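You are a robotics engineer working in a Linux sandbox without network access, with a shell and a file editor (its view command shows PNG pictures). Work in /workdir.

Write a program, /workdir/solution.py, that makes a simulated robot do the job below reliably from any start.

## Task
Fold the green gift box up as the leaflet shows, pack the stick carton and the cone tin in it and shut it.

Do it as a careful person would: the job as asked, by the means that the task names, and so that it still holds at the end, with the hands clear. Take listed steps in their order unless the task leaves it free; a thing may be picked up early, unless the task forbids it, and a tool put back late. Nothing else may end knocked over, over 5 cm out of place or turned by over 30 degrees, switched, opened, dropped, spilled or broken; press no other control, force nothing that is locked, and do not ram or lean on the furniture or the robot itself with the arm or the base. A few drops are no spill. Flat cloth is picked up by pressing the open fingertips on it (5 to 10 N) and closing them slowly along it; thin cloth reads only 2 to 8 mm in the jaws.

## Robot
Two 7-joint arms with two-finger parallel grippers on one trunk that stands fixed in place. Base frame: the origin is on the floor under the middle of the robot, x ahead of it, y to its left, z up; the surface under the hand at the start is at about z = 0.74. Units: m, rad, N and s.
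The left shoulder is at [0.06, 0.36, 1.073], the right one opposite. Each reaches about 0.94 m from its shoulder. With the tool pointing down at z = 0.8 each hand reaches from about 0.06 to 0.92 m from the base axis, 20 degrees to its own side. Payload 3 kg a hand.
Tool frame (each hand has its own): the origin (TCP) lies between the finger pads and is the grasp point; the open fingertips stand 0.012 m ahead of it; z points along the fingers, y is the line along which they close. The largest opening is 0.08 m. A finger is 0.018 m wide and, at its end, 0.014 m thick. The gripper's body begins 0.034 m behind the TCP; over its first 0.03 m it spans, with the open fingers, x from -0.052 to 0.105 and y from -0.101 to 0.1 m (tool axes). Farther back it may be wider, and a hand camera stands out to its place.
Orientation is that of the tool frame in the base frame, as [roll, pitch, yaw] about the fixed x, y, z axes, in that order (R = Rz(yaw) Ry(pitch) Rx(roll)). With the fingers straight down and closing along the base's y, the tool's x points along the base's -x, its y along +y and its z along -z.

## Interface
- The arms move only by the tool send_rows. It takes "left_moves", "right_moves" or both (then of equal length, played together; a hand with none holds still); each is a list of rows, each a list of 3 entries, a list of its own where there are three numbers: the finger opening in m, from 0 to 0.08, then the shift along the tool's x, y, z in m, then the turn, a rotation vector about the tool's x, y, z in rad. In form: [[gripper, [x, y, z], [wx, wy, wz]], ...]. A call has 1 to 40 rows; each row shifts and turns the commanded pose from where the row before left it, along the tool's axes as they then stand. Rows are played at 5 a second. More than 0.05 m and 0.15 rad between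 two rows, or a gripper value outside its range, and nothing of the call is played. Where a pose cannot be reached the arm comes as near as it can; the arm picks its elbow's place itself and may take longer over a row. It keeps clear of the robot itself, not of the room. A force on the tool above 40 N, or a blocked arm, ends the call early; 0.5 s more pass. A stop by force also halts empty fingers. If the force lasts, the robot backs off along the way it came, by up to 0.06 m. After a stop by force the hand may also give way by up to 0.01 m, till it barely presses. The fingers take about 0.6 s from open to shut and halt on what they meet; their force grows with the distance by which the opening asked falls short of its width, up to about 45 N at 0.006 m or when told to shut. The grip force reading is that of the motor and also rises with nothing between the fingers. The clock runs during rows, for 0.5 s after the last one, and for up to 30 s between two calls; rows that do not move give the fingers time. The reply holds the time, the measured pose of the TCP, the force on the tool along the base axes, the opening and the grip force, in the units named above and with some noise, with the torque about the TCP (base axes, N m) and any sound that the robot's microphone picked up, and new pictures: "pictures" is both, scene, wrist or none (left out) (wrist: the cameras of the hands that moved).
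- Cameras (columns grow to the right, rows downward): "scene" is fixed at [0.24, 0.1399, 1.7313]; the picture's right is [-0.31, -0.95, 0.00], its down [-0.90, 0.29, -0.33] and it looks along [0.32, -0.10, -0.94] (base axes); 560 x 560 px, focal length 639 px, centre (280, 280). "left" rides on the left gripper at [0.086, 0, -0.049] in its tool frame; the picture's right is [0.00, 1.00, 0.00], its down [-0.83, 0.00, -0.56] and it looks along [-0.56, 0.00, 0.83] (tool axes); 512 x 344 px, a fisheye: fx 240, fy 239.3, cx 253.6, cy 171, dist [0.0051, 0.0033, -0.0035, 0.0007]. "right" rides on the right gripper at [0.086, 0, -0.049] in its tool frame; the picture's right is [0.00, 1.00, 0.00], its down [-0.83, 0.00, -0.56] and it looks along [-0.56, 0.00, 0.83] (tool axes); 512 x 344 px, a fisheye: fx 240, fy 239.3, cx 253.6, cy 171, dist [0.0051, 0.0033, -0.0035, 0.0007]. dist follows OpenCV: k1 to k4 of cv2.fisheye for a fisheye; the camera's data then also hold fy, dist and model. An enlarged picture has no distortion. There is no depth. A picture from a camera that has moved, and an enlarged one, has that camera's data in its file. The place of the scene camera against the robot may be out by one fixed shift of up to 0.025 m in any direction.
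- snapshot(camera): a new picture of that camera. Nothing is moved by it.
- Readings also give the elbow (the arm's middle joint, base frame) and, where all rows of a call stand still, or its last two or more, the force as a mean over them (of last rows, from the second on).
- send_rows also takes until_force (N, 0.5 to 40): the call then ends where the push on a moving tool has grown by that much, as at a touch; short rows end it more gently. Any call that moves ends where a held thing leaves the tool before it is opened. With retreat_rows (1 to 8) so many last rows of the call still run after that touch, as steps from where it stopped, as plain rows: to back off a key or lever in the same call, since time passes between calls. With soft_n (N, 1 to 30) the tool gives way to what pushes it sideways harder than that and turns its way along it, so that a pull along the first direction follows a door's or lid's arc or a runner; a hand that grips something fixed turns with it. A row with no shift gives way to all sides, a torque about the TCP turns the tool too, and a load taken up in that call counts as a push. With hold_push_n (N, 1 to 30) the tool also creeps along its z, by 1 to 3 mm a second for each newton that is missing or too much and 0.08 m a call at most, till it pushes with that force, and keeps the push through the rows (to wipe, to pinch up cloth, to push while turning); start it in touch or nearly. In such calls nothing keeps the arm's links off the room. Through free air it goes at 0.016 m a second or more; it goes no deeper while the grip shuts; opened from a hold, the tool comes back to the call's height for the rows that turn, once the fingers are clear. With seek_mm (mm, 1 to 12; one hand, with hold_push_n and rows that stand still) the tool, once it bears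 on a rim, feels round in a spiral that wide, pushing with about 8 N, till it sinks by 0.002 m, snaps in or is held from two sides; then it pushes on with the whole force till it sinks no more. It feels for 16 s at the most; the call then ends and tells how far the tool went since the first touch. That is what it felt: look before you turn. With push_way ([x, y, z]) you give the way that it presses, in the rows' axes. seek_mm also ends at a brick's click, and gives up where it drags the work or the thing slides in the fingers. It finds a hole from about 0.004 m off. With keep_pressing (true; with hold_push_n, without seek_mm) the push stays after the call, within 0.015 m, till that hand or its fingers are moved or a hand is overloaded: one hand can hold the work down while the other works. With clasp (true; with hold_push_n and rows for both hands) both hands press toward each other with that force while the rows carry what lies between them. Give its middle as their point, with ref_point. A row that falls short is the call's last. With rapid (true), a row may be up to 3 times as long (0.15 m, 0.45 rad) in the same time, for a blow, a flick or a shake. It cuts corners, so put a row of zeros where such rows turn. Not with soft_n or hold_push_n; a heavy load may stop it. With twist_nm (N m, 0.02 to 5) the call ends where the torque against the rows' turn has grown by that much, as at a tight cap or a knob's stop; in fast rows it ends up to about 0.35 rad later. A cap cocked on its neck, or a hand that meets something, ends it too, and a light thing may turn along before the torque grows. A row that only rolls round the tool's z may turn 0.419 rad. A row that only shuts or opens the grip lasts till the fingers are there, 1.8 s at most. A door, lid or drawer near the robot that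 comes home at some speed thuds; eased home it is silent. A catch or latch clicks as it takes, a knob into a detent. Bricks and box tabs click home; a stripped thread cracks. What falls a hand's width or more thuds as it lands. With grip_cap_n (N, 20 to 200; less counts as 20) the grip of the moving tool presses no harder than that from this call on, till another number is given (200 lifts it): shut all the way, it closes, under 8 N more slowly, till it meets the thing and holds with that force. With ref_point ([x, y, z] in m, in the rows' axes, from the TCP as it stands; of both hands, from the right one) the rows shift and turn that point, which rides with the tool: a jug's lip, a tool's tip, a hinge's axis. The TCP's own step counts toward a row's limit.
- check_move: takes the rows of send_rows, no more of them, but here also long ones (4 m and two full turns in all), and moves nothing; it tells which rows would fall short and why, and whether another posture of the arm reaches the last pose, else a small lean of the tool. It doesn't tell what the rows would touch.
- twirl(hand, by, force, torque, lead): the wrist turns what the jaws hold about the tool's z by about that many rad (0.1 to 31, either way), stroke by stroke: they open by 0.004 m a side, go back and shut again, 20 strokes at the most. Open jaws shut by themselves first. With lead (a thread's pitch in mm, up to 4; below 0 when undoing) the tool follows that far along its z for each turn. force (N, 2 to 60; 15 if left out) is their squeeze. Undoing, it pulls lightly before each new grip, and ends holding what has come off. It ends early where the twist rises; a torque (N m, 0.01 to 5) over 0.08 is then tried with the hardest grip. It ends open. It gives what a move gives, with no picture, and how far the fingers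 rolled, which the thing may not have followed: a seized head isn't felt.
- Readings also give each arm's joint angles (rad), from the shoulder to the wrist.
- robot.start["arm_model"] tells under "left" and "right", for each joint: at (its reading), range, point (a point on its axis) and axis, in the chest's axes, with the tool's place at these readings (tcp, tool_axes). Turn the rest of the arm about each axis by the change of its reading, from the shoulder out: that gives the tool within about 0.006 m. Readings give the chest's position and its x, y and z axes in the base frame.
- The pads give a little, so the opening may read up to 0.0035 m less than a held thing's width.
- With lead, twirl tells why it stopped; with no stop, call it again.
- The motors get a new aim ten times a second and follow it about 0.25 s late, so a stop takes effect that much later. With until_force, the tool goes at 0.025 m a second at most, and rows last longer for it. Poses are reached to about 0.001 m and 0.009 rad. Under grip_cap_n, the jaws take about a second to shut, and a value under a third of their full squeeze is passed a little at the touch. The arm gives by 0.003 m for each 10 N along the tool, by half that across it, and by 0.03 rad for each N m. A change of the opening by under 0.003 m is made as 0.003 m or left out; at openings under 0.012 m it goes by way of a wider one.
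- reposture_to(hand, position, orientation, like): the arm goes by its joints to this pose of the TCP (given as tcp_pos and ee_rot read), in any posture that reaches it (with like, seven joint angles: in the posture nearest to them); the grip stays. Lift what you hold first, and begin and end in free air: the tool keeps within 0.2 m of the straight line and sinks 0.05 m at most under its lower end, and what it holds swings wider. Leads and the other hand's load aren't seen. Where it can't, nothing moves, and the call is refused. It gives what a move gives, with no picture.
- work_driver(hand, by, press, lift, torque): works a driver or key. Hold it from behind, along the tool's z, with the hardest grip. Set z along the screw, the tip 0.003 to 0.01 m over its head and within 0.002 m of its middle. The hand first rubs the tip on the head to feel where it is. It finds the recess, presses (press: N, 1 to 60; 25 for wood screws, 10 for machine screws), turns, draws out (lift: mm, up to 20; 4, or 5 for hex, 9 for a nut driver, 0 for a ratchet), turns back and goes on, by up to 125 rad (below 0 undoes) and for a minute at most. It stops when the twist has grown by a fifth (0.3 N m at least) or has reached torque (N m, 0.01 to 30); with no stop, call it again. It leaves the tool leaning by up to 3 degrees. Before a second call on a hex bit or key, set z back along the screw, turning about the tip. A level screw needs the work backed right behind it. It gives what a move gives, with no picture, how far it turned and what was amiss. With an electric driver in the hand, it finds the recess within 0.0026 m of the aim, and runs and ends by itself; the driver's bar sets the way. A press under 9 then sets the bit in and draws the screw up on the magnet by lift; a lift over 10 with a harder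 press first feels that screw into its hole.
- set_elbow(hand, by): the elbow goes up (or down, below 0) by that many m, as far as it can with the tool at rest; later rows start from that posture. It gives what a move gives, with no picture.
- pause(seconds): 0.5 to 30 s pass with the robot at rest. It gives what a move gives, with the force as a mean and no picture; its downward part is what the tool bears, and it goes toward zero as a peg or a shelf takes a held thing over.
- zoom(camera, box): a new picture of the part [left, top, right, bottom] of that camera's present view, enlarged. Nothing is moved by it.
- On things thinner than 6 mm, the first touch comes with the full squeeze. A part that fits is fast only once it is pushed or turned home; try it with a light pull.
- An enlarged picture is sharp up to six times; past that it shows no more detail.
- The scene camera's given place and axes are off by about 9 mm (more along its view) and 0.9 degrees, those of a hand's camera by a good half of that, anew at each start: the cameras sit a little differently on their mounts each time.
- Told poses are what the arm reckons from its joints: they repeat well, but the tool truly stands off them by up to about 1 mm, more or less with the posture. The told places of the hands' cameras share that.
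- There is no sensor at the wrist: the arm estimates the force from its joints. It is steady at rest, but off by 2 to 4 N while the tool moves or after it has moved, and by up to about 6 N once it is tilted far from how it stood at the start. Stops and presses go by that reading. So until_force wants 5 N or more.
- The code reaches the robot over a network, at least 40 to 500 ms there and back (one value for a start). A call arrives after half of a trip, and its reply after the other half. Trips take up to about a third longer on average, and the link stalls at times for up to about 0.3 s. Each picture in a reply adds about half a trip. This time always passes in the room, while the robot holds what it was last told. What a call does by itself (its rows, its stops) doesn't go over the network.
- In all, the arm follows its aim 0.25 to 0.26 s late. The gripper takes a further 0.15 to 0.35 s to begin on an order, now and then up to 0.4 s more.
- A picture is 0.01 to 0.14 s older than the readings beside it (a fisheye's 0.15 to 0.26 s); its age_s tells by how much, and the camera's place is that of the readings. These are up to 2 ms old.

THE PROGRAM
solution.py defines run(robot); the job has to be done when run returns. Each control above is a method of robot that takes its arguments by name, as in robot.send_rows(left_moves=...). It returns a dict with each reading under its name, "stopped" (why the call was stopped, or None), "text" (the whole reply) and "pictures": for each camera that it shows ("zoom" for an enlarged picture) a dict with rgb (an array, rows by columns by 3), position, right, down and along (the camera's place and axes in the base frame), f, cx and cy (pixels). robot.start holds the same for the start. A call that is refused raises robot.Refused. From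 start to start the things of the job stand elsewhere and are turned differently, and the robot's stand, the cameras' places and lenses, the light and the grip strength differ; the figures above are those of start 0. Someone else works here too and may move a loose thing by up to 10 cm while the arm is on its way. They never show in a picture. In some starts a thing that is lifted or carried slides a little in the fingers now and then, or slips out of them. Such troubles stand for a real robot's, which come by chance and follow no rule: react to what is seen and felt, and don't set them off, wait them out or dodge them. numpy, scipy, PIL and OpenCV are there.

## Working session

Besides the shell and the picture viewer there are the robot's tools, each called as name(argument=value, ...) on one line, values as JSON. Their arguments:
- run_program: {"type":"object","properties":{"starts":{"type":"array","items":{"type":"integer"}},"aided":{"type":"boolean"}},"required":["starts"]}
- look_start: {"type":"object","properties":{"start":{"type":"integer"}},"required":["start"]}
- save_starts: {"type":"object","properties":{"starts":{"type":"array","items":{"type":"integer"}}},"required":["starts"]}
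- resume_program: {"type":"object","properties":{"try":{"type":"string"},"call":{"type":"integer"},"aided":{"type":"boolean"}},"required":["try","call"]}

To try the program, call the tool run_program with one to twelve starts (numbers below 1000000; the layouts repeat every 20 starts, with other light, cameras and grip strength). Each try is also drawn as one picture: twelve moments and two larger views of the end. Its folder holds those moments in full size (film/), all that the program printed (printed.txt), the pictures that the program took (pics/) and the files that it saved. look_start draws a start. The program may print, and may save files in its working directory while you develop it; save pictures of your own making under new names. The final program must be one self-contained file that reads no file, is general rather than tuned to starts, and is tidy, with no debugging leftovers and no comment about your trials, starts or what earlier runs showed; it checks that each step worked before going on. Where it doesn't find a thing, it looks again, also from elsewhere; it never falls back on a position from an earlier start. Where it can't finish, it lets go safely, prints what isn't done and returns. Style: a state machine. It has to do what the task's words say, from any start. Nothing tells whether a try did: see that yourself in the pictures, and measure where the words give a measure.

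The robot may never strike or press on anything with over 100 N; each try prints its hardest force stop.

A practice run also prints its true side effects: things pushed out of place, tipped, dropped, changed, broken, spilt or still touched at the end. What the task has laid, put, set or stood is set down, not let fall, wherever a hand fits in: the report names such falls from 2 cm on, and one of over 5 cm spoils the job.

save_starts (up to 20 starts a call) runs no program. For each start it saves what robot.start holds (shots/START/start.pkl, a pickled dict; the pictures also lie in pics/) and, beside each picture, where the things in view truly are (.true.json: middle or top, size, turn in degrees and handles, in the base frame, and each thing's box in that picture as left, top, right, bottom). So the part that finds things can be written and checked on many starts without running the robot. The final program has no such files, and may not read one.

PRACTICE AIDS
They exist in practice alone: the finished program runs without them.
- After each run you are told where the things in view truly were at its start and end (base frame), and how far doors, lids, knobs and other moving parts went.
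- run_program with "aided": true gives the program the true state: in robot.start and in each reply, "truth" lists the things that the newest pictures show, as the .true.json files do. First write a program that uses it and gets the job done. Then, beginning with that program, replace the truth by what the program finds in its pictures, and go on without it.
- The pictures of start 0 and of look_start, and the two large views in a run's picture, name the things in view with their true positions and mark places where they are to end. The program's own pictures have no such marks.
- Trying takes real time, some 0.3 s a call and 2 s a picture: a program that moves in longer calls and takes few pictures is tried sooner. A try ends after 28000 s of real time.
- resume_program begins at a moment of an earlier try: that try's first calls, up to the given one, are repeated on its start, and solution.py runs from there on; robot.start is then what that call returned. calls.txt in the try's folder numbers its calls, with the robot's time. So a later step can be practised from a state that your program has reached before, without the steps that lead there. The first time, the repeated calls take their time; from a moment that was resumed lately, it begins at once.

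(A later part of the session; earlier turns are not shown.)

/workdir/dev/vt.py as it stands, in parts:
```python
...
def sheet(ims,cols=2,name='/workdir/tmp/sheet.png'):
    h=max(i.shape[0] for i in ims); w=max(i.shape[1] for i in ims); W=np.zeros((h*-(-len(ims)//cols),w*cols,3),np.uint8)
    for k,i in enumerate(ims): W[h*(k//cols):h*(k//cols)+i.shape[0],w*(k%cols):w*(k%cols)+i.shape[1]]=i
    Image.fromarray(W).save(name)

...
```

View /workdir/runs/116_start127/film.png

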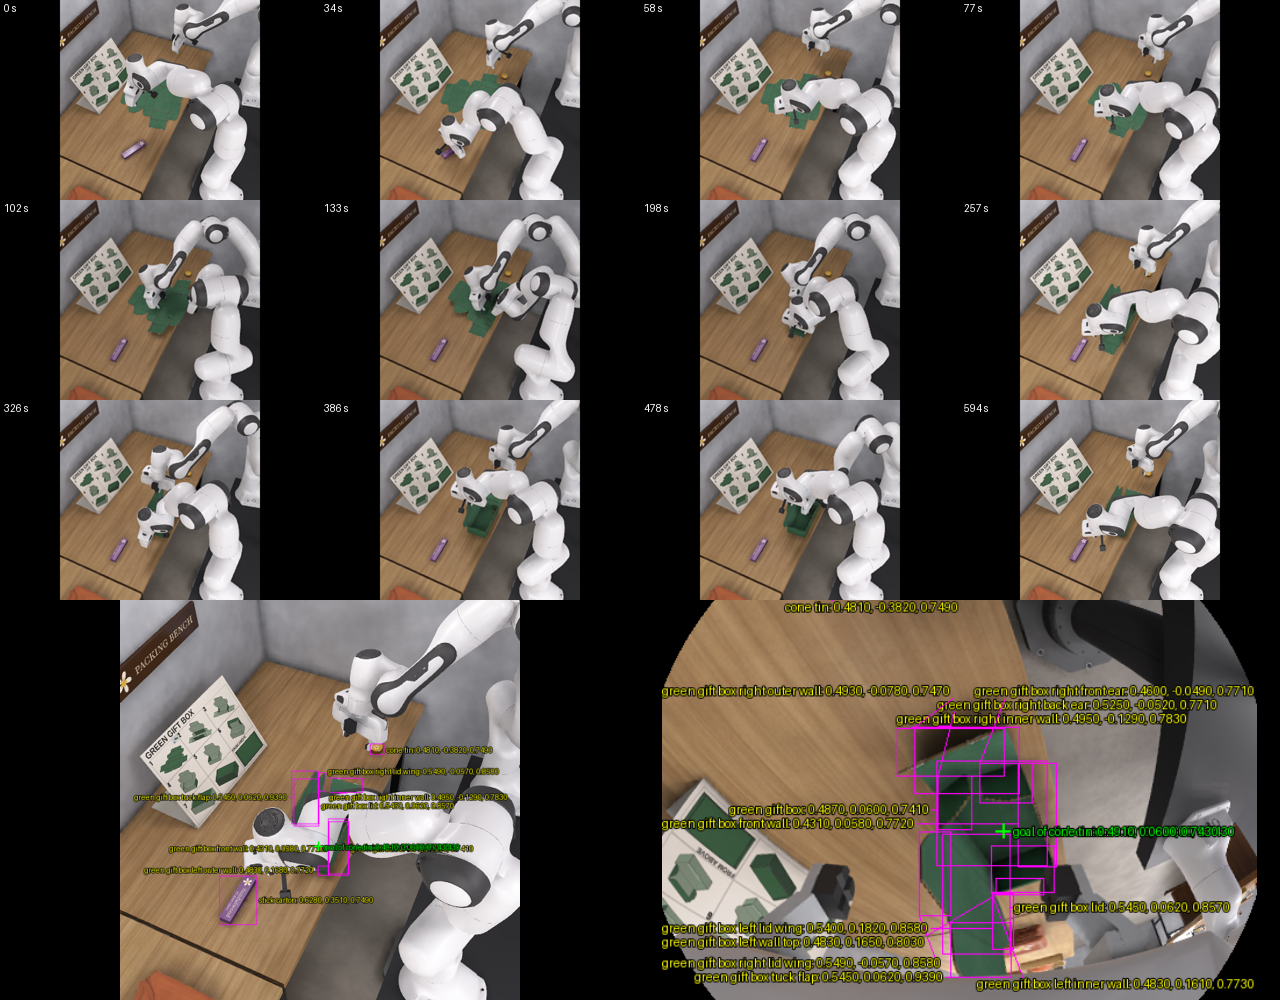

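```bash
cd /workdir; cat src/p5_job.py; sed -n 1,200p src/p4_poses.py
```

```text
# ---------------------------------------------------------------- keeping track of things

class Bench:
    """The arms, what is known of the things on the table, and the holds that the steps share."""

    def __init__(self, robot):
        self.arms = Arms(robot)
        self.card, self.slack = {}, {}
        self.desk = None
        self.items = {}
        self.tries = Counter()
        self.edge_error = 0.0

    @property
    def box(self):
        return frame_of(self.card)

    def expect(self, angles, slack):
        """Notes the angles at which panels should now stand, and by how much they may not."""
        self.card.update(angles)
        self.slack.update(dict.fromkeys(angles, slack))

    def require(self, name, low, high=180):
        if not low <= self.card[name] <= high:
            raise Trouble(f"the {name} stands at {self.card[name]:.0f} degrees")

    def stands_at(self, goal, margin):
        return np.linalg.norm(self.box.o - goal.o) < margin and abs(wrap(self.box.yaw - goal.yaw)) < margin / 3

    def look(self, *sides, scan=None):
        """Finds the box again; `scan` names panels that may stand anywhere in a range of angles."""
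        views = self.arms.views(*sides)
        self.card = follow_card(views, self.card, self.slack, scan or {})
        return views

    def overlook(self, *sides):
        """Brings hands that are clear of the box to its sides, in a good posture."""
        arms, poses = self.arms, {s: overlook_pose(self.box, s) for s in sides}
        if RIGHT in sides and poses[RIGHT].p[0] < 450 and arms.joints(RIGHT)[2] < -0.2:
            arms.reposture(RIGHT, arms.aim[RIGHT])  # else the elbow would swing out towards the wall
        arms.move(poses)
        for s in sides:
            if max(abs(arms.joints(s)[[2, 4]])) > 0.4:
                arms.reposture(s, poses[s])

    def let_go(self):
        """Frees both hands from whatever they touch and lifts them clear."""
        arms = self.arms
        if arms.load:
            self.set_down()
        for s in NAME:
            pose = arms.measured(s).opened(arms.aim[s].gap)
            if pose.p[2] > 190 and arms.width(s) > 60:
                continue
            if arms.width(s) > 1.5:
                pose = pose.opened(max(pose.gap, 40))
            free = pose.drawn_back(60)
            arms.work(to(s, pose, 2), rest(3), to(s, free, step=15), to(s, free.raised(max(0, 260 - free.p[2]))))

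    def recover(self, folds):
        """Frees the hands and finds the box again, if need be from other places."""
        self.let_go()
        if not self.desk:
            return
        self.slack.update(dict.fromkeys(folds, 6))
        for shift in ((0, 0, 0), (-60, 0, 70), (50, 0, 110)):
            self.overlook(*NAME)
            self.arms.move(both(lambda s: self.arms.aim[s].moved(shift)))
            with suppress(Trouble):
                self.look(*NAME, scan=folds)
                self.overlook(*NAME)
                return
        raise Trouble("the box was not found again")

    def touch_table(self, pose_at, sides):
        """The height at which fingertips that come down meet the table; 0 where they are beyond its edge."""
        self.arms.work(*({s: pose_at(s, z) for s in sides} | rest(rows) for z, rows in ((10, 1), (2.5, 2), (-3, 5))),
                       rest())
        return {s: self.arms.lag(s)[2] - 3 if self.arms.lag(s)[2] > 1.2 else 0.0 for s in sides}

    def pin(self, s, pose, depth, pull=0.0):
        """Presses the card to the table; `pull` is the force along Y that the hand will bear."""
        sink = unit((SHOULDER[s] - pose.p) * (1, 1, 0)) * (0.5, 0.28, 0) - UP
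        brace = self.box.R @ vec(0, pull, 0) * (0.42, 0.3, 0)
        self.arms.work(to(s, pose.raised(10)), to(s, pose.raised(2.5), 2), to(s, pose, 2),
                       to(s, pose.moved(2.5 * sink), 2), to(s, pose.moved(depth * sink + brace), 3), rest(2))
        if not depth - 2.2 < self.arms.lag(s)[2] < depth + 4:
            raise Trouble("the fingertips did not land on the card")

    def unpin(self, s, pose, height):
        self.arms.work(to(s, pose.raised(3), 3), to(s, pose.raised(3 + height)))

    def pinch(self, s, thickness):
        self.arms.work(grip(s, 0), rest(3))
        if abs(self.arms.width(s) - thickness) > 1.8:
            raise Trouble("the fingers missed the card")

    def hold_front(self, s):
        """Takes the front wall, draws the box to where the hands can reach its sides and presses it down."""
        box, goal = self.box, self.second_place()
        self.arms.move(to(s, box.hand((s * 150, -70, 140), -90 + s * 90, side=s * 15, gap=40)),
                       to(s, front_grip_pose(box, s, 100)), to(s, front_grip_pose(box, s, 29), step=25))
        self.pinch(s, CARD)
        if not self.stands_at(goal, 12):
            self.arms.work(to(s, front_grip_pose(box, s, 29.5), 2),
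                           {s: front_grip_pose(goal, s, 29.5), -s: overlook_pose(goal, -s), "step": 12}, rest())
            self.card.update(x=goal.o[0], y=goal.o[1], yaw=goal.yaw)
            box = goal
        self.arms.work(to(s, front_grip_pose(box, s, 25), 3), rest())
        return box

    def release_front(self, s, box):
        self.arms.work(to(s, front_grip_pose(box, s, 29), 2), grip(s, 40), rest(2),
                       to(s, front_grip_pose(box, s, 110)),
                       to(s, front_grip_pose(box, s, 140).moved(box.R[:, 0] * s * 110)))

    def hold_tuck(self, s):
        """Takes the tuck flap from above, stands the lid upright and presses the box down by it."""
        box, arms = self.box, self.arms
        angle = self.card["back"] + 0.7 * self.card["lid"]
        arms.move(to(s, box.hand((s * 160, 20, 275), -90 + s * 80, side=s * 10, gap=80)),
                  to(s, tuck_grip_pose(box, s, angle, 255)), to(s, tuck_grip_pose(box, s, angle, 203), step=25))
        self.pinch(s, CARD)
        arms.work(to(s, tuck_grip_pose(box, s, angle, 200.5), 2),
                  *through(s, (tuck_grip_pose(box, s, a, 200.5) for a in np.linspace(angle, 90, 5)[1:])),
                  to(s, tuck_grip_pose(box, s, 90, 199.5)), rest())
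        self.expect({"back": 89.5, "lid": 0.5}, 1.0)
        return box

    def release_tuck(self, s, box):
        self.arms.work(to(s, tuck_grip_pose(box, s, 90, 203), 2), grip(s, 80), rest(2),
                       to(s, tuck_grip_pose(box, s, 90, 260)),
                       to(s, box.hand((s * 200, 10, 270), -90 + s * 75, side=s * 10)))

    # ------------------------------------------------------------ the items

    def on_desk(self):
        desk = self.desk
        region = footprint(WORLD, (desk.edge - 20, desk.end - 20), (desk.foot + 60, desk.end + 1220))
        return region & ~footprint(self.box, (-100, -55), (100, 55))

    def note_items(self, views, items=(CARTON, TIN)):
        """Takes the items' places from pictures; tells whether all were seen whole."""
        sightings = {item: best_sighting(views, self.card, item, self.on_desk()) for item in items}
        for item, seen in sightings.items():
            if seen and (seen.whole or item not in self.items):
                self.items[item] = seen.frame
        return all(seen and seen.whole for seen in sightings.values())

    def search_item(self, item):
        """Looks over the table from several places till the item shows."""
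        self.items.pop(item, None)
        for x, y, outward in ((400, 220, 0), (480, 330, 0), (560, 300, 150), (520, 250, -40)):
            middle, fwd = self.box.o[1] / 2, -10 * cs(outward)[0]
            self.arms.move(both(lambda s: survey_pose(s, x, middle - s * y, 290, outward, fwd)))
            if self.note_items(self.arms.views(*NAME), [item]):
                break
        self.overlook(*NAME)
        if item not in self.items:
            raise Trouble(f"the {item.name} was not found")

    def hand_for(self, item):
        return LEFT if self.items[item].o[1] > self.box.o[1] else RIGHT

    def room(self):
        """How far each cell lies from things that are tall enough to meet a hand."""
        desk = self.desk
        tall = footprint(WORLD, (desk.foot + 15, desk.middle - 225), (2000, desk.middle + 225))
        tall |= GRID[..., 1] < desk.end - 20
        if self.card.get("front", 0) > 30:
            tall |= footprint(self.box, (-150, -62), (150, 66))
        return cv2.distanceTransform((~tall).astype(np.uint8), cv2.DIST_L2, 5) * CELL

    def grasp_pose(self, s, item, offset):
        """The open hand round an item, `offset` from its middle, turned so that it has room."""
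        lying, room = self.items[item], self.room()
        if item is TIN:
            cameras = [180 + s * outward for outward in (0, 45, 90, -45, 135)]
        else:
            cameras = [lying.yaw, lying.yaw + 180]
        poses = [WORLD.hand((*(lying.o[:2] + offset * cs(camera)), 9), camera, gap=80) for camera in cameras]
        outline = vec((-52, 0, 0), (110, 0, 0), *((x, y, 0) for x in (-20, 20) for y in (-101, -50, 50, 101)))

        def merit(pose):
            cells = (pose.p + outline @ pose.R.T - GRID[0, 0])[:, :2] / CELL
            i, j = cells.clip(0, vec(*room.shape) - 1).astype(int).T
            turned = outward_turn(s, pose)
            return (min(room[i, j].min(), 25) - abs(turned - 30) / 20 - 50 * (not -55 < turned < 190)
                    - max(0, from_shoulder(s, pose.p) - 770))

        return max(poses, key=merit)

    def pick(self, item, offset=0.0):
        """Takes an item off the table, after a last look from just above it. Gives the hand."""
        arms = self.arms
        for _ in range(4):
            if item not in self.items:
                self.search_item(item)
            s, before = self.hand_for(item), self.items[item]
            pose = self.grasp_pose(s, item, offset)
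            arms.move(to(s, pose.raised(130)), to(s, pose.raised(65)))
            seen = best_sighting(arms.views(s), self.card, item, self.on_desk())
            if seen:
                self.items[item] = seen.frame
                if seen.whole and np.linalg.norm(seen.frame.o - before.o) < 25 and self.hand_for(item) == s:
                    break
            arms.move(to(s, pose.raised(170)))
            if not self.note_items(arms.views(s), [item]) and not seen:
                self.overlook(s)
                del self.items[item]
        else:
            raise Trouble(f"the {item.name} was not seen clearly")
        pose = self.grasp_pose(s, item, offset)
        arms.move(to(s, pose.raised(45)), to(s, pose.raised(16)))
        arms.move(to(s, pose, 7), until_force=12)
        arms.move(grip(s, 0), rest(4), grip_cap_n=20)
        if abs(arms.width(s) - (item.width - 1.3)) > 3:
            raise Trouble(f"the fingers missed the {item.name}")
        arms.load = s, pose.opened(0)
        del self.items[item]
        return s

    def put(self, gap, clear):
        """Opens the hand that holds an item and takes it away to a pose."""
        s, self.arms.load = self.arms.load[0], None
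        self.arms.move(grip(s, gap), rest(2))
        self.arms.move(to(s, clear.opened(gap), step=30), grip_cap_n=200)

    def set_down(self, pose=None):
        """Sets the held item on the table, by default where it was taken."""
        s, pose = self.arms.load[0], pose or self.arms.load[1]
        height = max(60, self.arms.aim[s].p[2] - pose.p[2])
        self.arms.move(to(s, self.arms.aim[s].raised(pose.p[2] + height - self.arms.aim[s].p[2])),
                       to(s, pose.raised(height)), to(s, pose.raised(10)), to(s, pose.raised(0.3), 3), rest())
        self.put(80, pose.raised(120))

    def park(self, item, busy):
        """Moves an item to the nearest bare spot outside a part of the table."""
        s, lying, desk = self.hand_for(item), self.items[item], self.desk
        for other, frame in self.items.items():
            if other is not item:
                busy = busy | grown(under_item(other, frame), 70)
        free = ~grown(busy, 15) & grown(desk.bare | grown(under_item(item, lying), 30), -15)
        handy = (self.room() > 125) & (from_shoulder(s, GRID) < 700) & (GRID[..., 0] > 330)
        handy &= s * (self.second_place().o[1] - GRID[..., 1]) > 290
        options = []
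        for yaw in (0, 90):
            size = np.ceil(vec(item.width, item.length)[::1 if yaw else -1] / CELL).astype(int)
            spots = GRID[handy & (cv2.erode(free.astype(np.uint8), np.ones(size)) > 0)]
            cost = np.linalg.norm(spots - lying.o, axis=1) + abs(wrap(yaw - lying.yaw, 180))
            if len(spots):
                options.append((cost.min(), Frame(*spots[np.argmin(cost), :2], yaw)))
        if not options:
            raise Trouble(f"there is no room to put the {item.name} aside")
        spot = min(options, key=lambda option: option[0])[1]
        s = self.pick(item)
        taken = self.arms.load[1]
        outward = wrap(s * (spot.yaw - 180) - 45, 180) + 45 if item is CARTON else outward_turn(s, taken)
        self.set_down(WORLD.hand((*spot.o[:2], 9), 180 + s * outward, gap=0))
        self.items[item] = spot
        self.note_items(self.arms.views(s), [item])
        self.overlook(s)

    def first_place(self):
        """Where the front and back walls are raised: the front edge well on the table or well off it."""
        edge = self.desk.edge
        return Frame(max(385, edge + (145 if edge < 285 else 80)), ramp(edge, (300, 380), (-20, -60)), -90)

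    def second_place(self):
        """Where the rest is done."""
        return Frame(max(min(480, self.desk.foot - 240), self.desk.edge + 85), 60, -90)


# ---------------------------------------------------------------- where the hands go

UP = vec(0, 0, 1)
SHOULDER = {s: vec(60, -360 * s, 333) for s in NAME}
PIVOT = (0, 40, 0)


def from_shoulder(s, point):
    return np.linalg.norm((point - SHOULDER[s])[..., :2], axis=-1)


def blend(x, knots, table):
    """The row of a table that lies at x between its knots."""
    return [ramp(x, knots, column) for column in np.transpose(table)]


def survey_pose(s, x, y, z, outward=0.0, fwd=0.0, side=0.0):
    return FACING.hand((-y, x, z), -90 + s * outward, fwd, s * side, gap=80)


def overlook_pose(box, s):
    facing = Frame(np.clip(box.o[0], 415, 540), np.clip(box.o[1], -90, 90), np.clip(wrap(box.yaw + 90), -10, 10) - 90)
    return facing.hand((s * 250, -10, 210), -90 + s * 65, side=s * 12, gap=80)


def slide_path(start, goal, desk):
    """The places through which the flat card slides, keeping off the leaflet."""
    swing, a, b = wrap(goal.yaw - start.yaw), start.world(*PIVOT), goal.world(*PIVOT)
    count = int((np.linalg.norm(b - a) + 2.9 * abs(swing)) / 10) + 2
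    path = [start]
    for t in np.arange(1, count + 1) / count:
        R, pivot = turn(z=start.yaw + t * swing), a + t * (b - a)
        pivot[0] = min(pivot[0], desk.foot - 30 - ((EDGE_XY - PIVOT[:2]) @ R[0, :2]).max())
        path.append(Frame(*(pivot - R @ PIVOT)[:2], start.yaw + t * swing))
    return path


def next_slide(start, goal, desk):
    """The next stretch of the card's way; one that lies far turned round needs two."""
    turned = wrap(start.yaw - goal.yaw)
    if abs(turned) <= 100:
        return slide_path(start, goal, desk), 1
    yaw = goal.yaw + 80 * np.sign(turned)
    pivot = vec(min(desk.foot - 280, max(desk.edge + 175, 460)), -60 * np.sign(turned), 0)
    return slide_path(start, Frame(*(pivot - turn(z=yaw) @ PIVOT)[:2], yaw), desk), -1


def notch_pose(card, s, notch, camera, out, z):
    """Shut fingers in the notch between an ear and a wing, or so far outside it."""
    point = (notch * (127 + out), 123.5 + 0.25 * out, z)
    lean = ramp(from_shoulder(s, card.world(*point)), (735, 800), (0, 12))
    return card.hand(point, camera, side=-notch * lean, gap=0, touch=(-notch * 14, 0))


def front_pose(box, y, z, lean=0.0):
    """The left fingers at the front wall's edge, to both sides of its thumb cut."""
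    return box.hand((0, y, z), -90, lean, gap=26, touch=(0, 9))


def rear_pose(box, y, z, lean=0.0):
    """The right fingers behind the lid or the back wall."""
    return box.hand((20, y, z), 90, -lean, gap=70, touch=(0, -9))


def pin_pose(box, y, lean=26):
    """The right fingertips on the card's middle line."""
    return box.hand((0, y, 3 + 9 * cs(lean)[1]), 90, -lean, gap=70)


def front_grip_pose(box, s, z, gap=None):
    return box.hand((s * 74, -56.5 - 0.035 * z, z), -90 + s * 90, 2, s * 20, gap)


def tuck_grip_pose(box, s, angle, radius, gap=None, roll=0.0):
    """A hand on the upright tuck flap; `roll` tips the box up about its edge on that side."""
    y, z = (56.5, 1.5) + radius * cs(angle)
    pose = box.hand((s * 50, y, z), -90 + s * 90, angle - 90, s * 8, gap)
    tip, edge = box.R @ turn(y=s * roll) @ box.R.T, box.world(s * 108.2, 0, 0)
    return Pose(edge + tip @ (pose.p - edge) + UP * roll / 8.5, tip @ pose.R, gap)


def flap_pose(box, s, hinge, along, normal, posture, gap):
    """A fingertip on the outer face of a flap that swings about an upright hinge."""
    camera, fwd, side, z, radius = posture
    axes = attitude(-90 + s * (camera + 90), fwd, s * side)
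    half = 9 * abs(normal @ axes[:, 0]) + (7 if gap else 14) * abs(normal @ axes[:, 1])
    tips = hinge + radius * along + (CARD / 2 + half) * normal
    tips[2] = z
    return box.tool(tips + s * (gap / 2 + 7 if gap else 0) * axes[:, 1], axes, gap)


EAR_POSTURES = {
    "back": ((20, -14, 30, 32, 43), (5, -8, 30, 30, 40), (-35, -6, 38, 32, 38), (-45, -8, 43, 27, 35)),
    "front": ((-75, 5, 15, 31, 36), (-75, 5, 17, 31, 36), (-77, 4, 21, 29, 37), (-78, 2, 23, 29, 35))}
WING_POSTURES = ((-13, -26, 30, 130, 38), (-32, -17, 38, 127, 38), (-52, 7, 44, 126, 38), (-62, 31, 50, 126, 38))


def ear_pose(box, s, wall, wall_angle, angle):
    u, posture = (1 if wall == "back" else -1), blend(angle, (-28, 0, 65, 132), EAR_POSTURES[wall])
    (c, sn), (wall_c, wall_s) = cs(angle), cs(wall_angle)
    out, inward = vec(s, 0, 0), vec(0, -u * wall_s, wall_c)
    hinge = vec(s * 105, u * (56.5 + posture[3] * wall_c), 0)
    return flap_pose(box, s, hinge, c * out + sn * inward, sn * out - c * inward, posture, 80 if u > 0 else 0)


def wing_pose(box, s, angle):
    c, sn = cs(angle)
    posture = blend(angle, (-10, 50, 110, 165), WING_POSTURES)
    return flap_pose(box, s, vec(s * 97, 56.5, 0), vec(s * c, -sn, 0), vec(s * sn, c, 0), posture, 0)


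def side_pose(box, s, x, z, lean, outward=90.0, normal=(1, 0), y=0.0):
    """Shut fingers that touch a side flap, whose outer face has this normal, at a point."""
    axes, normal = attitude(-90 + s * outward, side=s * lean), vec(s * normal[0], 0, normal[1])
    tips = vec(s * x, y, z) + axes[:, :2] @ ((9, 14) * np.sign(np.round(normal @ axes[:, :2], 6)))
    tips[1] = y
    return box.tool(tips, axes, 0)


def raising_pose(box, s, angle, roll=0.0):
    """Shut fingers that lift a side flap to an angle, while the box is tipped by `roll`."""
    short, depth = ramp(angle, (0, 14), (0, 1.2)), ramp(angle, (0, 24, 45, 89), (36, 35, 32, 30))
    lean = ramp(angle, (0, 24, 40, 65, 89), (30, 35, 44, 38, 16))
    angle += roll
    c, sn = cs(angle)
    end = 216.4 * cs(roll) + (-108.2, 1.5) + (126.3 - short) * vec(c, sn) + 1.5 * vec(sn, -c)
    x, z = end - depth * cs(min(lean, 90 - angle))[::-1]
    outward, y = blend(angle, (56, 86), ((90, 0), (0, -8)))
    return side_pose(box, s, x, z, lean, outward, (sn, -c) if angle > 50 else (1, 0), y)


FOLD_OVER = ((109.7, 96, 15), (98, 95.5, 13), (88, 90, 10), (79.5, 81, 6), (73.5, 71, 2), (71, 64.5, 0),
             (70, 60, 0), (68, 55, 0), (62, 48, 0), (58, 40, 0), (58, 24, 0))


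def folding_pose(box, s, x, z, lean, gap=64.0):
    """The back of the inner finger on a side flap."""
    return box.hand((s * x, -8, z), side=s * lean, gap=gap, touch=(-s * (gap / 2 + 14), 0))


def gathering_pose(box, s, angle, lean, gap=48.0):
    """The outer fingertip on a side's outer wall, which stands at an angle."""
    x, z = (108.2, 1.5) + 45 * cs(angle) + 1.5 * cs(angle - 90)
    return box.hand((s * x, -8, z), side=s * lean, gap=gap, touch=(s * gap / 2, 0))


def crease_pose(box, angle, gap=None, down=0.0):
    """The right hand on the tuck flap, which is bent forward by an angle."""
    c, sn = cs(angle)
    return box.hand((66, 56.5 - 27 * sn, 172.5 + 27 * c - down), 180, angle, 55, gap)


def steadying_pose(box, press):
    """The left fingertips on the top edge of the left side, leaning away from the lid."""
    return box.hand((0.4 * press - 109, 0, 63.5 - press), 180, side=-45, gap=72)


def along_lid(angle):
    return vec(-cs(angle)[1], cs(angle)[0])


LID_HINGE = vec(56.5, 62.7)
LID_WAY = ((0, 42), (0, 52), (1, 62), (3, 72), (6, 82), (9, 92), (12, 100), (15, 106), (19, 110), (25, 114),
           *((lid, 118) for lid in (31, 35, 40, 45, 50, 54, 58, 61, 64, 66)))


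def tucking_spot(lid, tuck, lean):
    """Where the front finger bears on the tuck flap, as Y and z."""
    flap = lid + tuck
    spot = LID_HINGE + 109.8 * along_lid(lid) + 33 * along_lid(flap) + 1.5 * cs(flap)
    return spot + (14 * (along_lid(flap) + cs(lean)) if flap < 90 + lean else 0)


def lid_pose(box, spot, lean, gap):
    """The right hand with the inner edge of its front fingertip at a spot, near the hand that steadies the box."""
    return box.hand((-30, *(spot + cs(lean) * gap / 2)), 0, lean, gap=gap)


def pressing_pose(box, lid, radius, lean, gap):
    """The same with its rear fingertip on the lid, so far from the hinge."""
    return lid_pose(box, LID_HINGE + radius * along_lid(lid) + 1.5 * cs(lid) - gap * cs(lean), lean, gap)


def dragging_pose(box, s, spot, z):
    """Shut fingertips on top of an item in the box."""
    return box.hand((*spot[:2], z), -90, ramp(spot[1], (-20, 15), (0, 24)), -s * 15, gap=0, touch=(-s * 14, -9))


def carton_pose(box, s, gap):
    """The hand that holds the carton by one end, leaning in over the front wall."""
    return box.tool((s * 46, 3, 67), attitude(90 - s * 90, 38, -s * 24), gap)
```

```bash
cd /workdir; wc -l runs/116_start127/calls.txt; awk '{print}' runs/116_start127/calls.txt | cut -c1-170 | sed -n 150,260p; ls runs/116_start127/pics | grep png | tr '\n' ' '
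```

```text
260 runs/116_start127/calls.txt
150 339.6 s send_rows
151 341.6 s send_rows
152 344.0 s send_rows
153 347.6 s send_rows
154 348.8 s send_rows
155 348.8 s snapshot
156 349.0 s snapshot
157 349.4 s snapshot
158 349.6 s snapshot
159 353.0 s send_rows
160 355.2 s send_rows
161 357.4 s send_rows
162 357.5 s snapshot
163 359.7 s send_rows
164 364.9 s send_rows
165 373.5 s send_rows
166 374.2 s send_rows
167 378.8 s send_rows
168 381.8 s send_rows
169 383.8 s send_rows
170 386.2 s send_rows
171 389.8 s send_rows
172 391.0 s send_rows
173 391.8 s send_rows
174 392.6 s send_rows
175 392.6 s snapshot
176 392.8 s snapshot
177 395.2 s send_rows
178 396.7 s reposture_to
179 396.8 s snapshot
180 396.9 s snapshot
181 401.0 s send_rows
182 403.0 s send_rows
183 405.2 s send_rows
184 405.2 s snapshot
185 407.4 s send_rows
186 412.6 s send_rows
187 421.2 s send_rows
188 421.9 s send_rows
189 426.5 s send_rows
190 429.5 s send_rows
191 431.5 s send_rows
192 433.9 s send_rows
193 435.5 s reposture_to
194 439.1 s send_rows
195 440.3 s send_rows
196 441.1 s send_rows
197 441.8 s send_rows
198 441.9 s snapshot
199 442.0 s snapshot
200 448.6 s send_rows
201 448.7 s snapshot
202 448.9 s snapshot
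203 452.3 s send_rows
204 454.5 s send_rows
205 456.7 s send_rows
206 456.8 s snapshot
207 459.2 s send_rows
208 464.4 s send_rows
209 473.0 s send_rows
210 473.8 s send_rows
211 478.3 s send_rows
212 481.3 s send_rows
213 483.3 s send_rows
214 485.7 s send_rows
215 487.3 s reposture_to
216 490.9 s send_rows
217 492.1 s send_rows
218 492.9 s send_rows
219 493.6 s send_rows
220 493.7 s snapshot
221 493.8 s snapshot
222 501.1 s send_rows
223 501.2 s snapshot
224 501.3 s snapshot
225 506.4 s send_rows
226 508.6 s send_rows
227 510.8 s send_rows
228 510.9 s snapshot
229 513.2 s send_rows
230 518.4 s send_rows
231 527.0 s send_rows
232 527.8 s send_rows
233 532.4 s send_rows
234 535.4 s send_rows
235 537.4 s send_rows
236 539.8 s send_rows
237 541.3 s reposture_to
238 545.1 s send_rows
239 546.2 s send_rows
240 547.0 s send_rows
241 547.8 s send_rows
242 547.9 s snapshot
243 548.0 s snapshot
244 555.5 s send_rows
245 555.5 s snapshot
246 555.6 s snapshot
247 559.0 s send_rows
248 561.0 s send_rows
249 563.2 s send_rows
250 563.2 s snapshot
251 565.6 s send_rows
252 567.8 s send_rows
253 576.4 s send_rows
254 577.1 s send_rows
255 581.7 s send_rows
256 584.7 s send_rows
257 586.7 s send_rows
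258 589.1 s send_rows
259 592.7 s send_rows
260 594.0 s send_rows
000_left.png 000_right.png 000_scene.png 002_left.png 003_right.png 006_left.png 007_right.png 009_left.png 010_right.png 013_left.png 014_right.png 017_left.png 026_left.png 029_right.png 038_right.png 042_left.png 043_right.png 049_left.png 050_right.png 054_left.png 055_right.png 059_left.png 060_right.png 063_left.png 073_left.png 074_right.png 076_left.png 077_right.png 081_left.png 097_left.png 098_right.png 104_left.png 105_right.png 108_left.png 109_right.png 120_left.png 121_right.png 122_left.png 123_right.png 129_right.png 143_left.png 144_right.png 145_left.png 147_right.png 151_left.png 164_left.png 165_right.png 166_left.png 167_right.png 172_left.png 187_left.png 188_right.png 189_left.png 190_right.png 194_right.png 209_left.png 210_right.png 213_left.png 214_right.png 218_right.png 234_left.png 235_right.png 237_left.png 238_right.png 243_right.png 258_left.png 259_right.png 261_left.png 262_right.png 267_right.png 282_left.png 283_right.png 285_left.png 286_right.png 290_right.png 
```

```bash
cd /workdir; python3 - <<'E'
from PIL import Image
ns=['187_left','188_right','189_left','190_right','194_right','209_left','210_right','218_right','235_right']
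W=Image.new('RGB',(512*3,344*3))
for i,n in enumerate(ns):
    W.paste(Image.open(f'runs/116_start127/pics/{n}.png'),(512*(i%3),344*(i//3)))
W.save('tmp/sheet.png')
E
cat src/p3_arms.py; cat dev/tail.py; cat dev/s2.sh
```

```text
# ---------------------------------------------------------------- moving

def to(s, pose, rows=1, step=40.0):
    """A waypoint of one hand, reached in at least so many rows of at most this step."""
    return {s: pose, "rows": rows, "step": step}


def both(pose_of, rows=1, step=40.0):
    return {LEFT: pose_of(LEFT), RIGHT: pose_of(RIGHT), "rows": rows, "step": step}


def through(s, poses, step=40.0):
    return [to(s, pose, step=step) for pose in poses]


def grip(s, gap):
    return {s: Pose(None, None, gap)}


def rest(rows=1):
    return {"rows": rows}


def rotation_vector(a, b):
    return Rotation.from_matrix(a.T @ b).as_rotvec()


def outward_turn(s, pose):
    """How far a hand's camera is turned from the robot towards the hand's own side."""
    return (s * np.degrees(np.arctan2(-pose.R[1, 0], -pose.R[0, 0])) + 110) % 360 - 110


def rows_between(start, ways):
    """The poses of both hands, row by row, along a list of waypoints."""
    path, now = [], start
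    for way in ways:
        goal = {s: Pose(*(old if new is None else new for old, new in zip(now[s], way.get(s, now[s]))))
                for s in NAME}
        swings, turns, count = {}, {}, way.get("rows", 1)
        for s in NAME:
            swing = s * (outward_turn(s, goal[s]) - outward_turn(s, now[s]))
            swings[s] = swing if abs(swing) > 120 else 0.0
            turns[s] = rotation_vector(turn(z=swings[s]) @ now[s].R, goal[s].R)
            count = max(count, np.linalg.norm(goal[s].p - now[s].p) / way.get("step", 40.0),
                        (np.linalg.norm(turns[s]) + np.radians(abs(swings[s]))) / 0.13)
        count = int(np.ceil(count - 1e-6))
        path += [{s: Pose(now[s].p + t * (goal[s].p - now[s].p),
                          turn(z=t * swings[s]) @ now[s].R @ cv2.Rodrigues(t * turns[s])[0], goal[s].gap)
                  for s in NAME} for t in np.arange(1, count + 1) / count]
        now = goal
    return path


class Arms:
    """Both arms, with the poses that they were last told to take."""

    def __init__(self, robot):
        self.robot, self.reply, self.clicks = robot, robot.start, 0
        self.offset = {s: np.zeros(3) for s in NAME}
        self.aim = {s: self.measured(s) for s in NAME}
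        self.load = None

    def correct(self, s, offset):
        """Notes by how much a hand truly stands off the place that its arm tells."""
        self.aim = {**self.aim, s: self.aim[s].moved(offset - self.offset[s])}
        self.offset[s] = offset

    def measured(self, s):
        axes = Rotation.from_euler("xyz", self.reply[f"{NAME[s]}_ee_rot"]).as_matrix()
        return Pose(1000 * vec(*self.reply[f"{NAME[s]}_tcp_pos"]) - TABLE + self.offset[s], axes, self.width(s))

    def width(self, s):
        return float(np.clip(1000 * self.reply[f"{NAME[s]}_width"], 0, 80))

    def joints(self, s):
        return vec(*self.reply[f"{NAME[s]}_joint angles"])

    def lag(self, s):
        """How far a hand is held off its aim."""
        return self.measured(s).p - self.aim[s].p

    def move(self, *ways, resumes=0, **options):
        """Follows waypoints. After a stop by force it takes up the way again, so many times."""
        movers = hands = [s for s in NAME if any(s in way for way in ways)] or [LEFT]
        path, shortfalls = rows_between(self.aim, ways), 0
        while path:
            batch = path[:40]
            self.reply = self.robot.send_rows(**{f"{NAME[s]}_moves": self._rows(s, batch) for s in hands}, **options)
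            text = self.reply["text"]
            self.clicks += "".join(re.findall(r"heard:.*", text)).count("click")
            stop = re.search(r"(?:stopped|ended) \D*(\d+).*", text)
            short = re.search(r"out of reach\D*(\d+)", text)
            row = int(np.clip(int((stop or short)[1]), 1, len(batch))) if stop or short else len(batch)
            told, path = batch[row - 1], path[row:]
            if not stop:
                self.aim = {s: self.measured(s).opened(told[s].gap) if f"{NAME[s]} hand out of reach" in text
                            else told[s] for s in NAME}
                shortfalls += bool(short)
                if shortfalls > 8 or any(np.linalg.norm(self.aim[s].p - told[s].p) > 15 for s in NAME):
                    raise Trouble("a pose was out of reach")
                path = rows_between(self.aim, path[:1]) + path[1:] if short else path
                continue
            self.aim, hands = {s: self.measured(s).opened(told[s].gap) for s in NAME}, list(NAME)
            if "left the tool" not in stop[0]:
                resumes -= 1
            elif self.load:
                self.load = None
                raise Trouble("an item slipped from the fingers")
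            if resumes < 0:
                raise Trouble("a hand met something")
            holds = [to(s, told[s], step=2) for s in NAME if s not in movers]
            path = rows_between(self.aim, [*holds, {**told, "step": 2.0}]) + path

    def work(self, *ways, **options):
        """The same in touch with the card, where a brief jolt is no reason to give up."""
        self.move(*ways, resumes=4, **options)

    def _rows(self, s, path):
        poses = [self.aim[s]] + [row[s] for row in path]
        return [[b.gap / 1000, (a.R.T @ (b.p - a.p) / 1000).tolist(), rotation_vector(a.R, b.R).tolist()]
                for a, b in zip(poses, poses[1:])]

    def reposture(self, s, pose):
        """Goes to a pose with the wrist well bent and the elbow up."""
        try:
            self.reply = self.robot.reposture_to(
                hand=NAME[s], position=((pose.p - self.offset[s] + TABLE) / 1000).tolist(),
                orientation=Rotation.from_matrix(pose.R).as_euler("xyz").tolist(),
                like=[0.1, 0.3, 0.0, 2.3, 0.0, 0.5, 0.1 - np.radians(outward_turn(s, pose))])
        except self.robot.Refused:
            self.move(to(s, pose))
            return
        if self.reply["stopped"]:
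            self.aim = {h: self.measured(h).opened(self.aim[h].gap) for h in NAME}
            raise Trouble("a hand met something")
        self.aim = {**self.aim, s: pose.opened(self.aim[s].gap)}

    def wait(self, seconds):
        self.robot.pause(seconds=seconds)

    def views(self, *sides):
        """New pictures from the cameras of these hands."""
        hands = {s: self.measured(s) for s in NAME}
        return [View(self.robot.snapshot(camera=NAME[s])["pictures"][NAME[s]], s, hands) for s in sides]



# ======== development harness
import pickle, traceback, time as _time, builtins
np.set_printoptions(precision=1,suppress=True,linewidth=200)
_log=open('log.txt','w',buffering=1)
def print(*a): _log.write(' '.join(str(x) for x in a)+'\n')
_N={'front wall':'front','back wall':'back','lid':'lid','tuck flap':'tuck'}
for _s in ('left','right'):
    _N.update({f'{_s} front ear':f'{_s} front ear',f'{_s} back ear':f'{_s} back ear',f'{_s} lid wing':f'{_s} wing',f'{_s} outer wall':f'{_s} outer',f'{_s} wall top':f'{_s} top',f'{_s} inner wall':f'{_s} inner'})
_short=lambda k:k if ' ' not in k else ''.join(w[0] for w in k.split())
class Spy:
    def __init__(s,r): s.r=r; s.start=r.start; s.Refused=r.Refused; s.T={}; s.n=CALL0; s.t=r.start.get('time',0)
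    def __getattr__(s,k):
        f=getattr(s.r,k)
        def g(**a):
            r=f(**a); s.n+=1; s.t=r.get('time',s.t)
            for t in r.get('truth') or []: s.T[t['name'].replace('green gift box ','')]=t
            ex=' | '.join(l for l in r['text'].split('\n') if l and not l.startswith(('time:','left_','right_','chest','left joints allow','right joints allow','stops so far','hardest press')) and 'picture' not in l[:12])
            if ex and k!='snapshot': print(f'  NOTE #{s.n} {s.t:.0f}s',k,ex[:260],*([h[0]+str(vec(*r[h+'_joint angles'])) for h in('left','right')] if 'force' in ex or 'blocked' in ex else []))
            return r
        return g
def true_card(T):
    P={'front wall':(0,-56.5),'left outer wall':(-108.2,0),'right outer wall':(108.2,0),'green gift box':(0,0),'back wall':(0,56.5)}
    st={_N[k]:t['now'] for k,t in T.items() if k in _N and 'now' in t}
    if 'green gift box' not in T: return st
    b=T['green gift box']; pitch=b.get('tilt',0) if b.get('tilt',0)>3 else 0
    if pitch: st['pitch']=min(pitch+.5,st.get('back',pitch)); st['back']=st.get('back',pitch)-st['pitch']
    a=[(v[0],56.5-(56.5-v[1])*cs(pitch)[0]) for k,v in P.items() if k in T]; c=[(T[k].get('pivot') or T[k]['centre'])[:2] for k in P if k in T]
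    a=np.array(a); c=np.array(c)*1000
    A=a-a.mean(0); C=c-c.mean(0); th=np.degrees(np.arctan2((A[:,0]*C[:,1]-A[:,1]*C[:,0]).sum(),(A*C).sum())) if len(a)>2 else b['yaw']
    o=c.mean(0)-turn(z=th)[:2,:2]@a.mean(0); st.update(x=o[0],y=o[1],yaw=th); return st
_ag=[]; _agreement=agreement
def agreement(*a): _ag.append(round(float(_agreement(*a)),2)); return _ag[-1]
def look(self,*sides,scan=None):
    spy=self.arms.robot; spy.T={}; views=self.arms.views(*sides); tr=true_card(spy.T); prior=dict(self.card); err=None; t0=_time.process_time()
    try: est=follow_card(views,dict(self.card),self.slack,scan or {})
    except Trouble as e: est=None; err=e
    pickle.dump(dict(pics=[(v.raw,v.side,{s:tuple(h) for s,h in v.hands.items()}) for v in views],prior=prior,slack=dict(self.slack),scan=scan,truth=tr,state=self.state,T=spy.T),open(f'look{spy.n:03d}.pkl','wb'))
    o=f'  look #{spy.n} {spy.t:.0f}s '
    if est:
        o+=f"ag {_ag[-1]:.2f} at {vec(est['x'],est['y'],est['yaw'])} cpu {_time.process_time()-t0:.1f} "
        if 'x' in tr: o+=f"err {frame_of(tr).local(frame_of(est).o)[:2]} {wrap(est['yaw']-tr['yaw']):.1f} "
    else: o+=f'LOST {_ag[-2:]} '
    o+=' '.join(f"{_short(k)}={tr.get(k,np.nan):.0f}/{(est or {}).get(k,0):.0f}" for k in ['pitch',*PANELS] if (k in (scan or {}) or abs(tr.get(k,(est or {}).get(k,0))-(est or prior).get(k,0))>3))
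    print(o)
    if TRUST and 'x' in tr and (not est or TRUST>1): self.card={**(est or prior),**{k:v for k,v in tr.items() if k in ('x','y','yaw') or k in self.card}}
    elif err: raise err
    else: self.card=est
    return views
Bench.look=look
_vi=View.__init__
def _vinit(self,picture,side,hands): _vi(self,picture,side,hands); self.raw=dict(picture)
View.__init__=_vinit
_mv=Arms.move
def _move(self,*w,**k):
    try: _mv(self,*w,**k)
    finally:
        import sys; f=sys._getframe(1); f=f.f_back if f.f_code.co_name=='work' else f
        _mlog.write(f"#{self.robot.n} {self.robot.t:.0f}s {f.f_code.co_name}:{f.f_lineno} "+' '.join(f"{NAME[s][0]} {self.aim[s].p.round()} e{self.lag(s)} F{vec(*self.reply[NAME[s]+'_force']).round()} w{self.width(s):.1f} j{vec(*self.reply[NAME[s]+'_joint angles'])}" for s in NAME)+'\n')
Arms.move=_move; _mlog=open('moves.txt','w',buffering=1)
_ji=Job.__init__
def _jinit(self,robot):
    _ji(self,Spy(robot)); self.state='survey'
    if RESUME:
        d=pickle.loads(RESUME); self.card,self.slack=d['card'],d['slack']; self.desk=Desk(*d['desk'][:4],np.unpackbits(d['desk'][4])[:334*534].reshape(334,534)>0)
        self.items={(CARTON if k=='stick carton' else TIN):Frame(*v) for k,v in d['items'].items()}; self.arms.aim={s:Pose(*p) for s,p in d['aim'].items()}; self.state=d['state']; self.arms.offset={s:vec(*(self.card.get((s,i),0) for i in (6,7,99))) for s in NAME}
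Job.__init__=_jinit
def checkpoint(job,state):
    spy=job.arms.robot; job.state=state; print(f'== {state} #{spy.n} {spy.t:.0f}s')
    if job.desk:
        if state=='align' and job.tries[state]<2: print('  desk',vec(*job.desk[:4]),'card',vec(*(job.card[k] for k in ('x','y','yaw'))),{k.name:(v.o[:2].round(),round(v.yaw)) for k,v in job.items.items()},*[vec(*(job.card.get((s,i),0) for i in range(9))) for s in NAME])
        pickle.dump(dict(card=job.card,slack=job.slack,desk=(*job.desk[:4],np.packbits(job.desk.bare)),items={k.name:(*v.o[:2],v.yaw) for k,v in job.items.items()},aim={s:tuple(p) for s,p in job.arms.aim.items()},state=state),open(f'ck{spy.n:03d}.pkl','wb'))
class Stop(BaseException): pass
def _wrap(name,st):
    def act(job):
        if name==STOP: raise Stop
        checkpoint(job,name)
        try: return st.action(job)
        except Exception as e:
            tb=traceback.extract_tb(e.__traceback__); print('  at',' > '.join(f'{f.name}:{f.lineno}' for f in tb[1:] if f.name not in('_move','work','<lambda>')))
            spy=job.arms.robot; spy.T={}; [spy.snapshot(camera=c) for c in('scene','left','right')]
            print(f'  #{spy.n} true',{_short(k):round(float(v),1) for k,v in true_card(spy.T).items() if abs(v)>1.5},{k:(1000*vec(*spy.T[k]['centre'])-TABLE).round().tolist() for k in('stick carton','cone tin') if k in spy.T})
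            if NORETRY: raise Stop
            raise
    return st._replace(action=act)
for _k in STATES: STATES[_k]=_wrap(_k,STATES[_k])
_st=Job.straighten
def _straighten(self,item,lying):
    T=self.arms.robot.T.get(item.name); B=self.box
    print('  packed',item.name,B.local(lying.o)[:2],round(wrap(lying.yaw-B.yaw,180)),'true',T and (B.local(1000*vec(*T['centre'])-TABLE),round(wrap(T['yaw']-B.yaw,180)))); return _st(self,item,lying)
Job.straighten=_straighten
_run=run
def run(robot):
    try: _run(robot)
    except Stop: pass
    except Exception: print(traceback.format_exc()[-900:])
    print('END')
#!/bin/bash
# troubles only
for d in "$@"; do for f in /workdir/runs/$d*/log.txt; do echo "##### $f"; awk '/^== /{printf "%s %s%s|", $2,($3 ~ /^#/)?"":$3" ",($3 ~ /^#/)?$3:$4; next} /heard: click/{printf "C|"; next} /^  desk/{print substr($0,1,135); next} /^  look/{ if ($0 !~ /LOST/ && $5+0>=0.8) next } /^  packed/{printf "%s|",substr($0,9,32); next} /left the tool/{next} {print "\n" $0}' $f | grep -v "hardest press" | grep -v "NOTE #[0-9]* [0-9]*s [a-z_]* head pan" | sed -e 's/ (the readings are from after the stop); the commanded pose is now the measured one//' -e 's/cpu [0-9.]* //' -e 's/the force on the tool passed its limit//' -e 's/send_rows //' | cut -c1-${W:-420} | grep -v '^$'; done; done
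```

View /workdir/tmp/sheet.png

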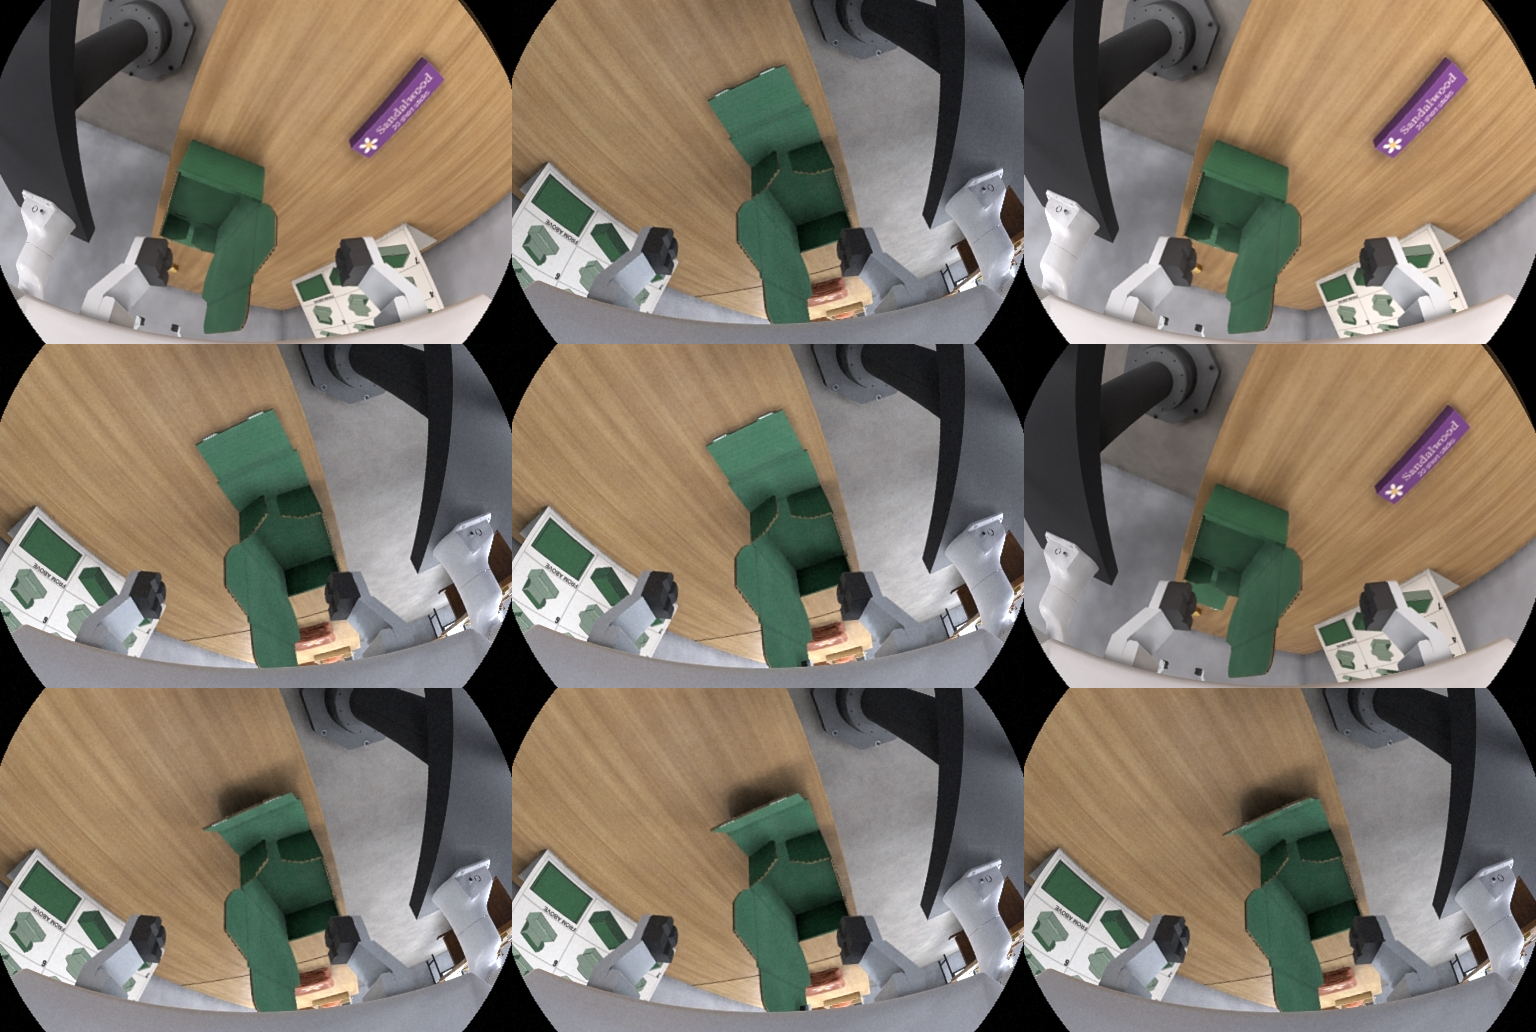

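```bash
cd /workdir; cat dev/build.py; python3 dev/build.py && python3 -m py_compile solution.py && echo built
```

```text
import sys,glob,os
# usage: build.py [final] [trust] [stop=state] [ck=run/call]
a=dict((x.split('=')+[''])[:2] for x in sys.argv[1:])
src=''.join(open(f).read().rstrip('\n')+'\n\n\n' for f in sorted(glob.glob('/workdir/src/p*.py'),key=lambda f:f.replace('_','0'))).rstrip('\n')+'\n'
if 'final' not in a:
    res=b''; c0=0
    if 'ck' in a:
        r,c=a['ck'].split('/'); c0=int(c); d=glob.glob(f'/workdir/runs/{r}*')[0]; res=open(f'{d}/ck{c0:03d}.pkl','rb').read(); print(os.path.basename(d),c0)
    if res: import pickle; first=a.get('first') or pickle.loads(res)['state']; src=src.replace('name, troubled = order[0], False',f'name, troubled = {first!r}, {"troubled" in a}')
    if 'call' in a: c0=int(a['call'])
    src+=f"\nTRUST={int(a.get('trust','0') or 1)}; STOP={a.get('stop','')!r}; NORETRY={'noretry' in a}; CALL0={c0}; RESUME={res!r}\n"+open('/workdir/dev/tail.py').read()
    if 'extra' in a: src+=open('/workdir/dev/'+a['extra']).read().replace('exec(XLIB)',open('/workdir/dev/xlib.py').read())
open('/workdir/solution.py','w').write(src); compile(src,'s','exec')
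built
```

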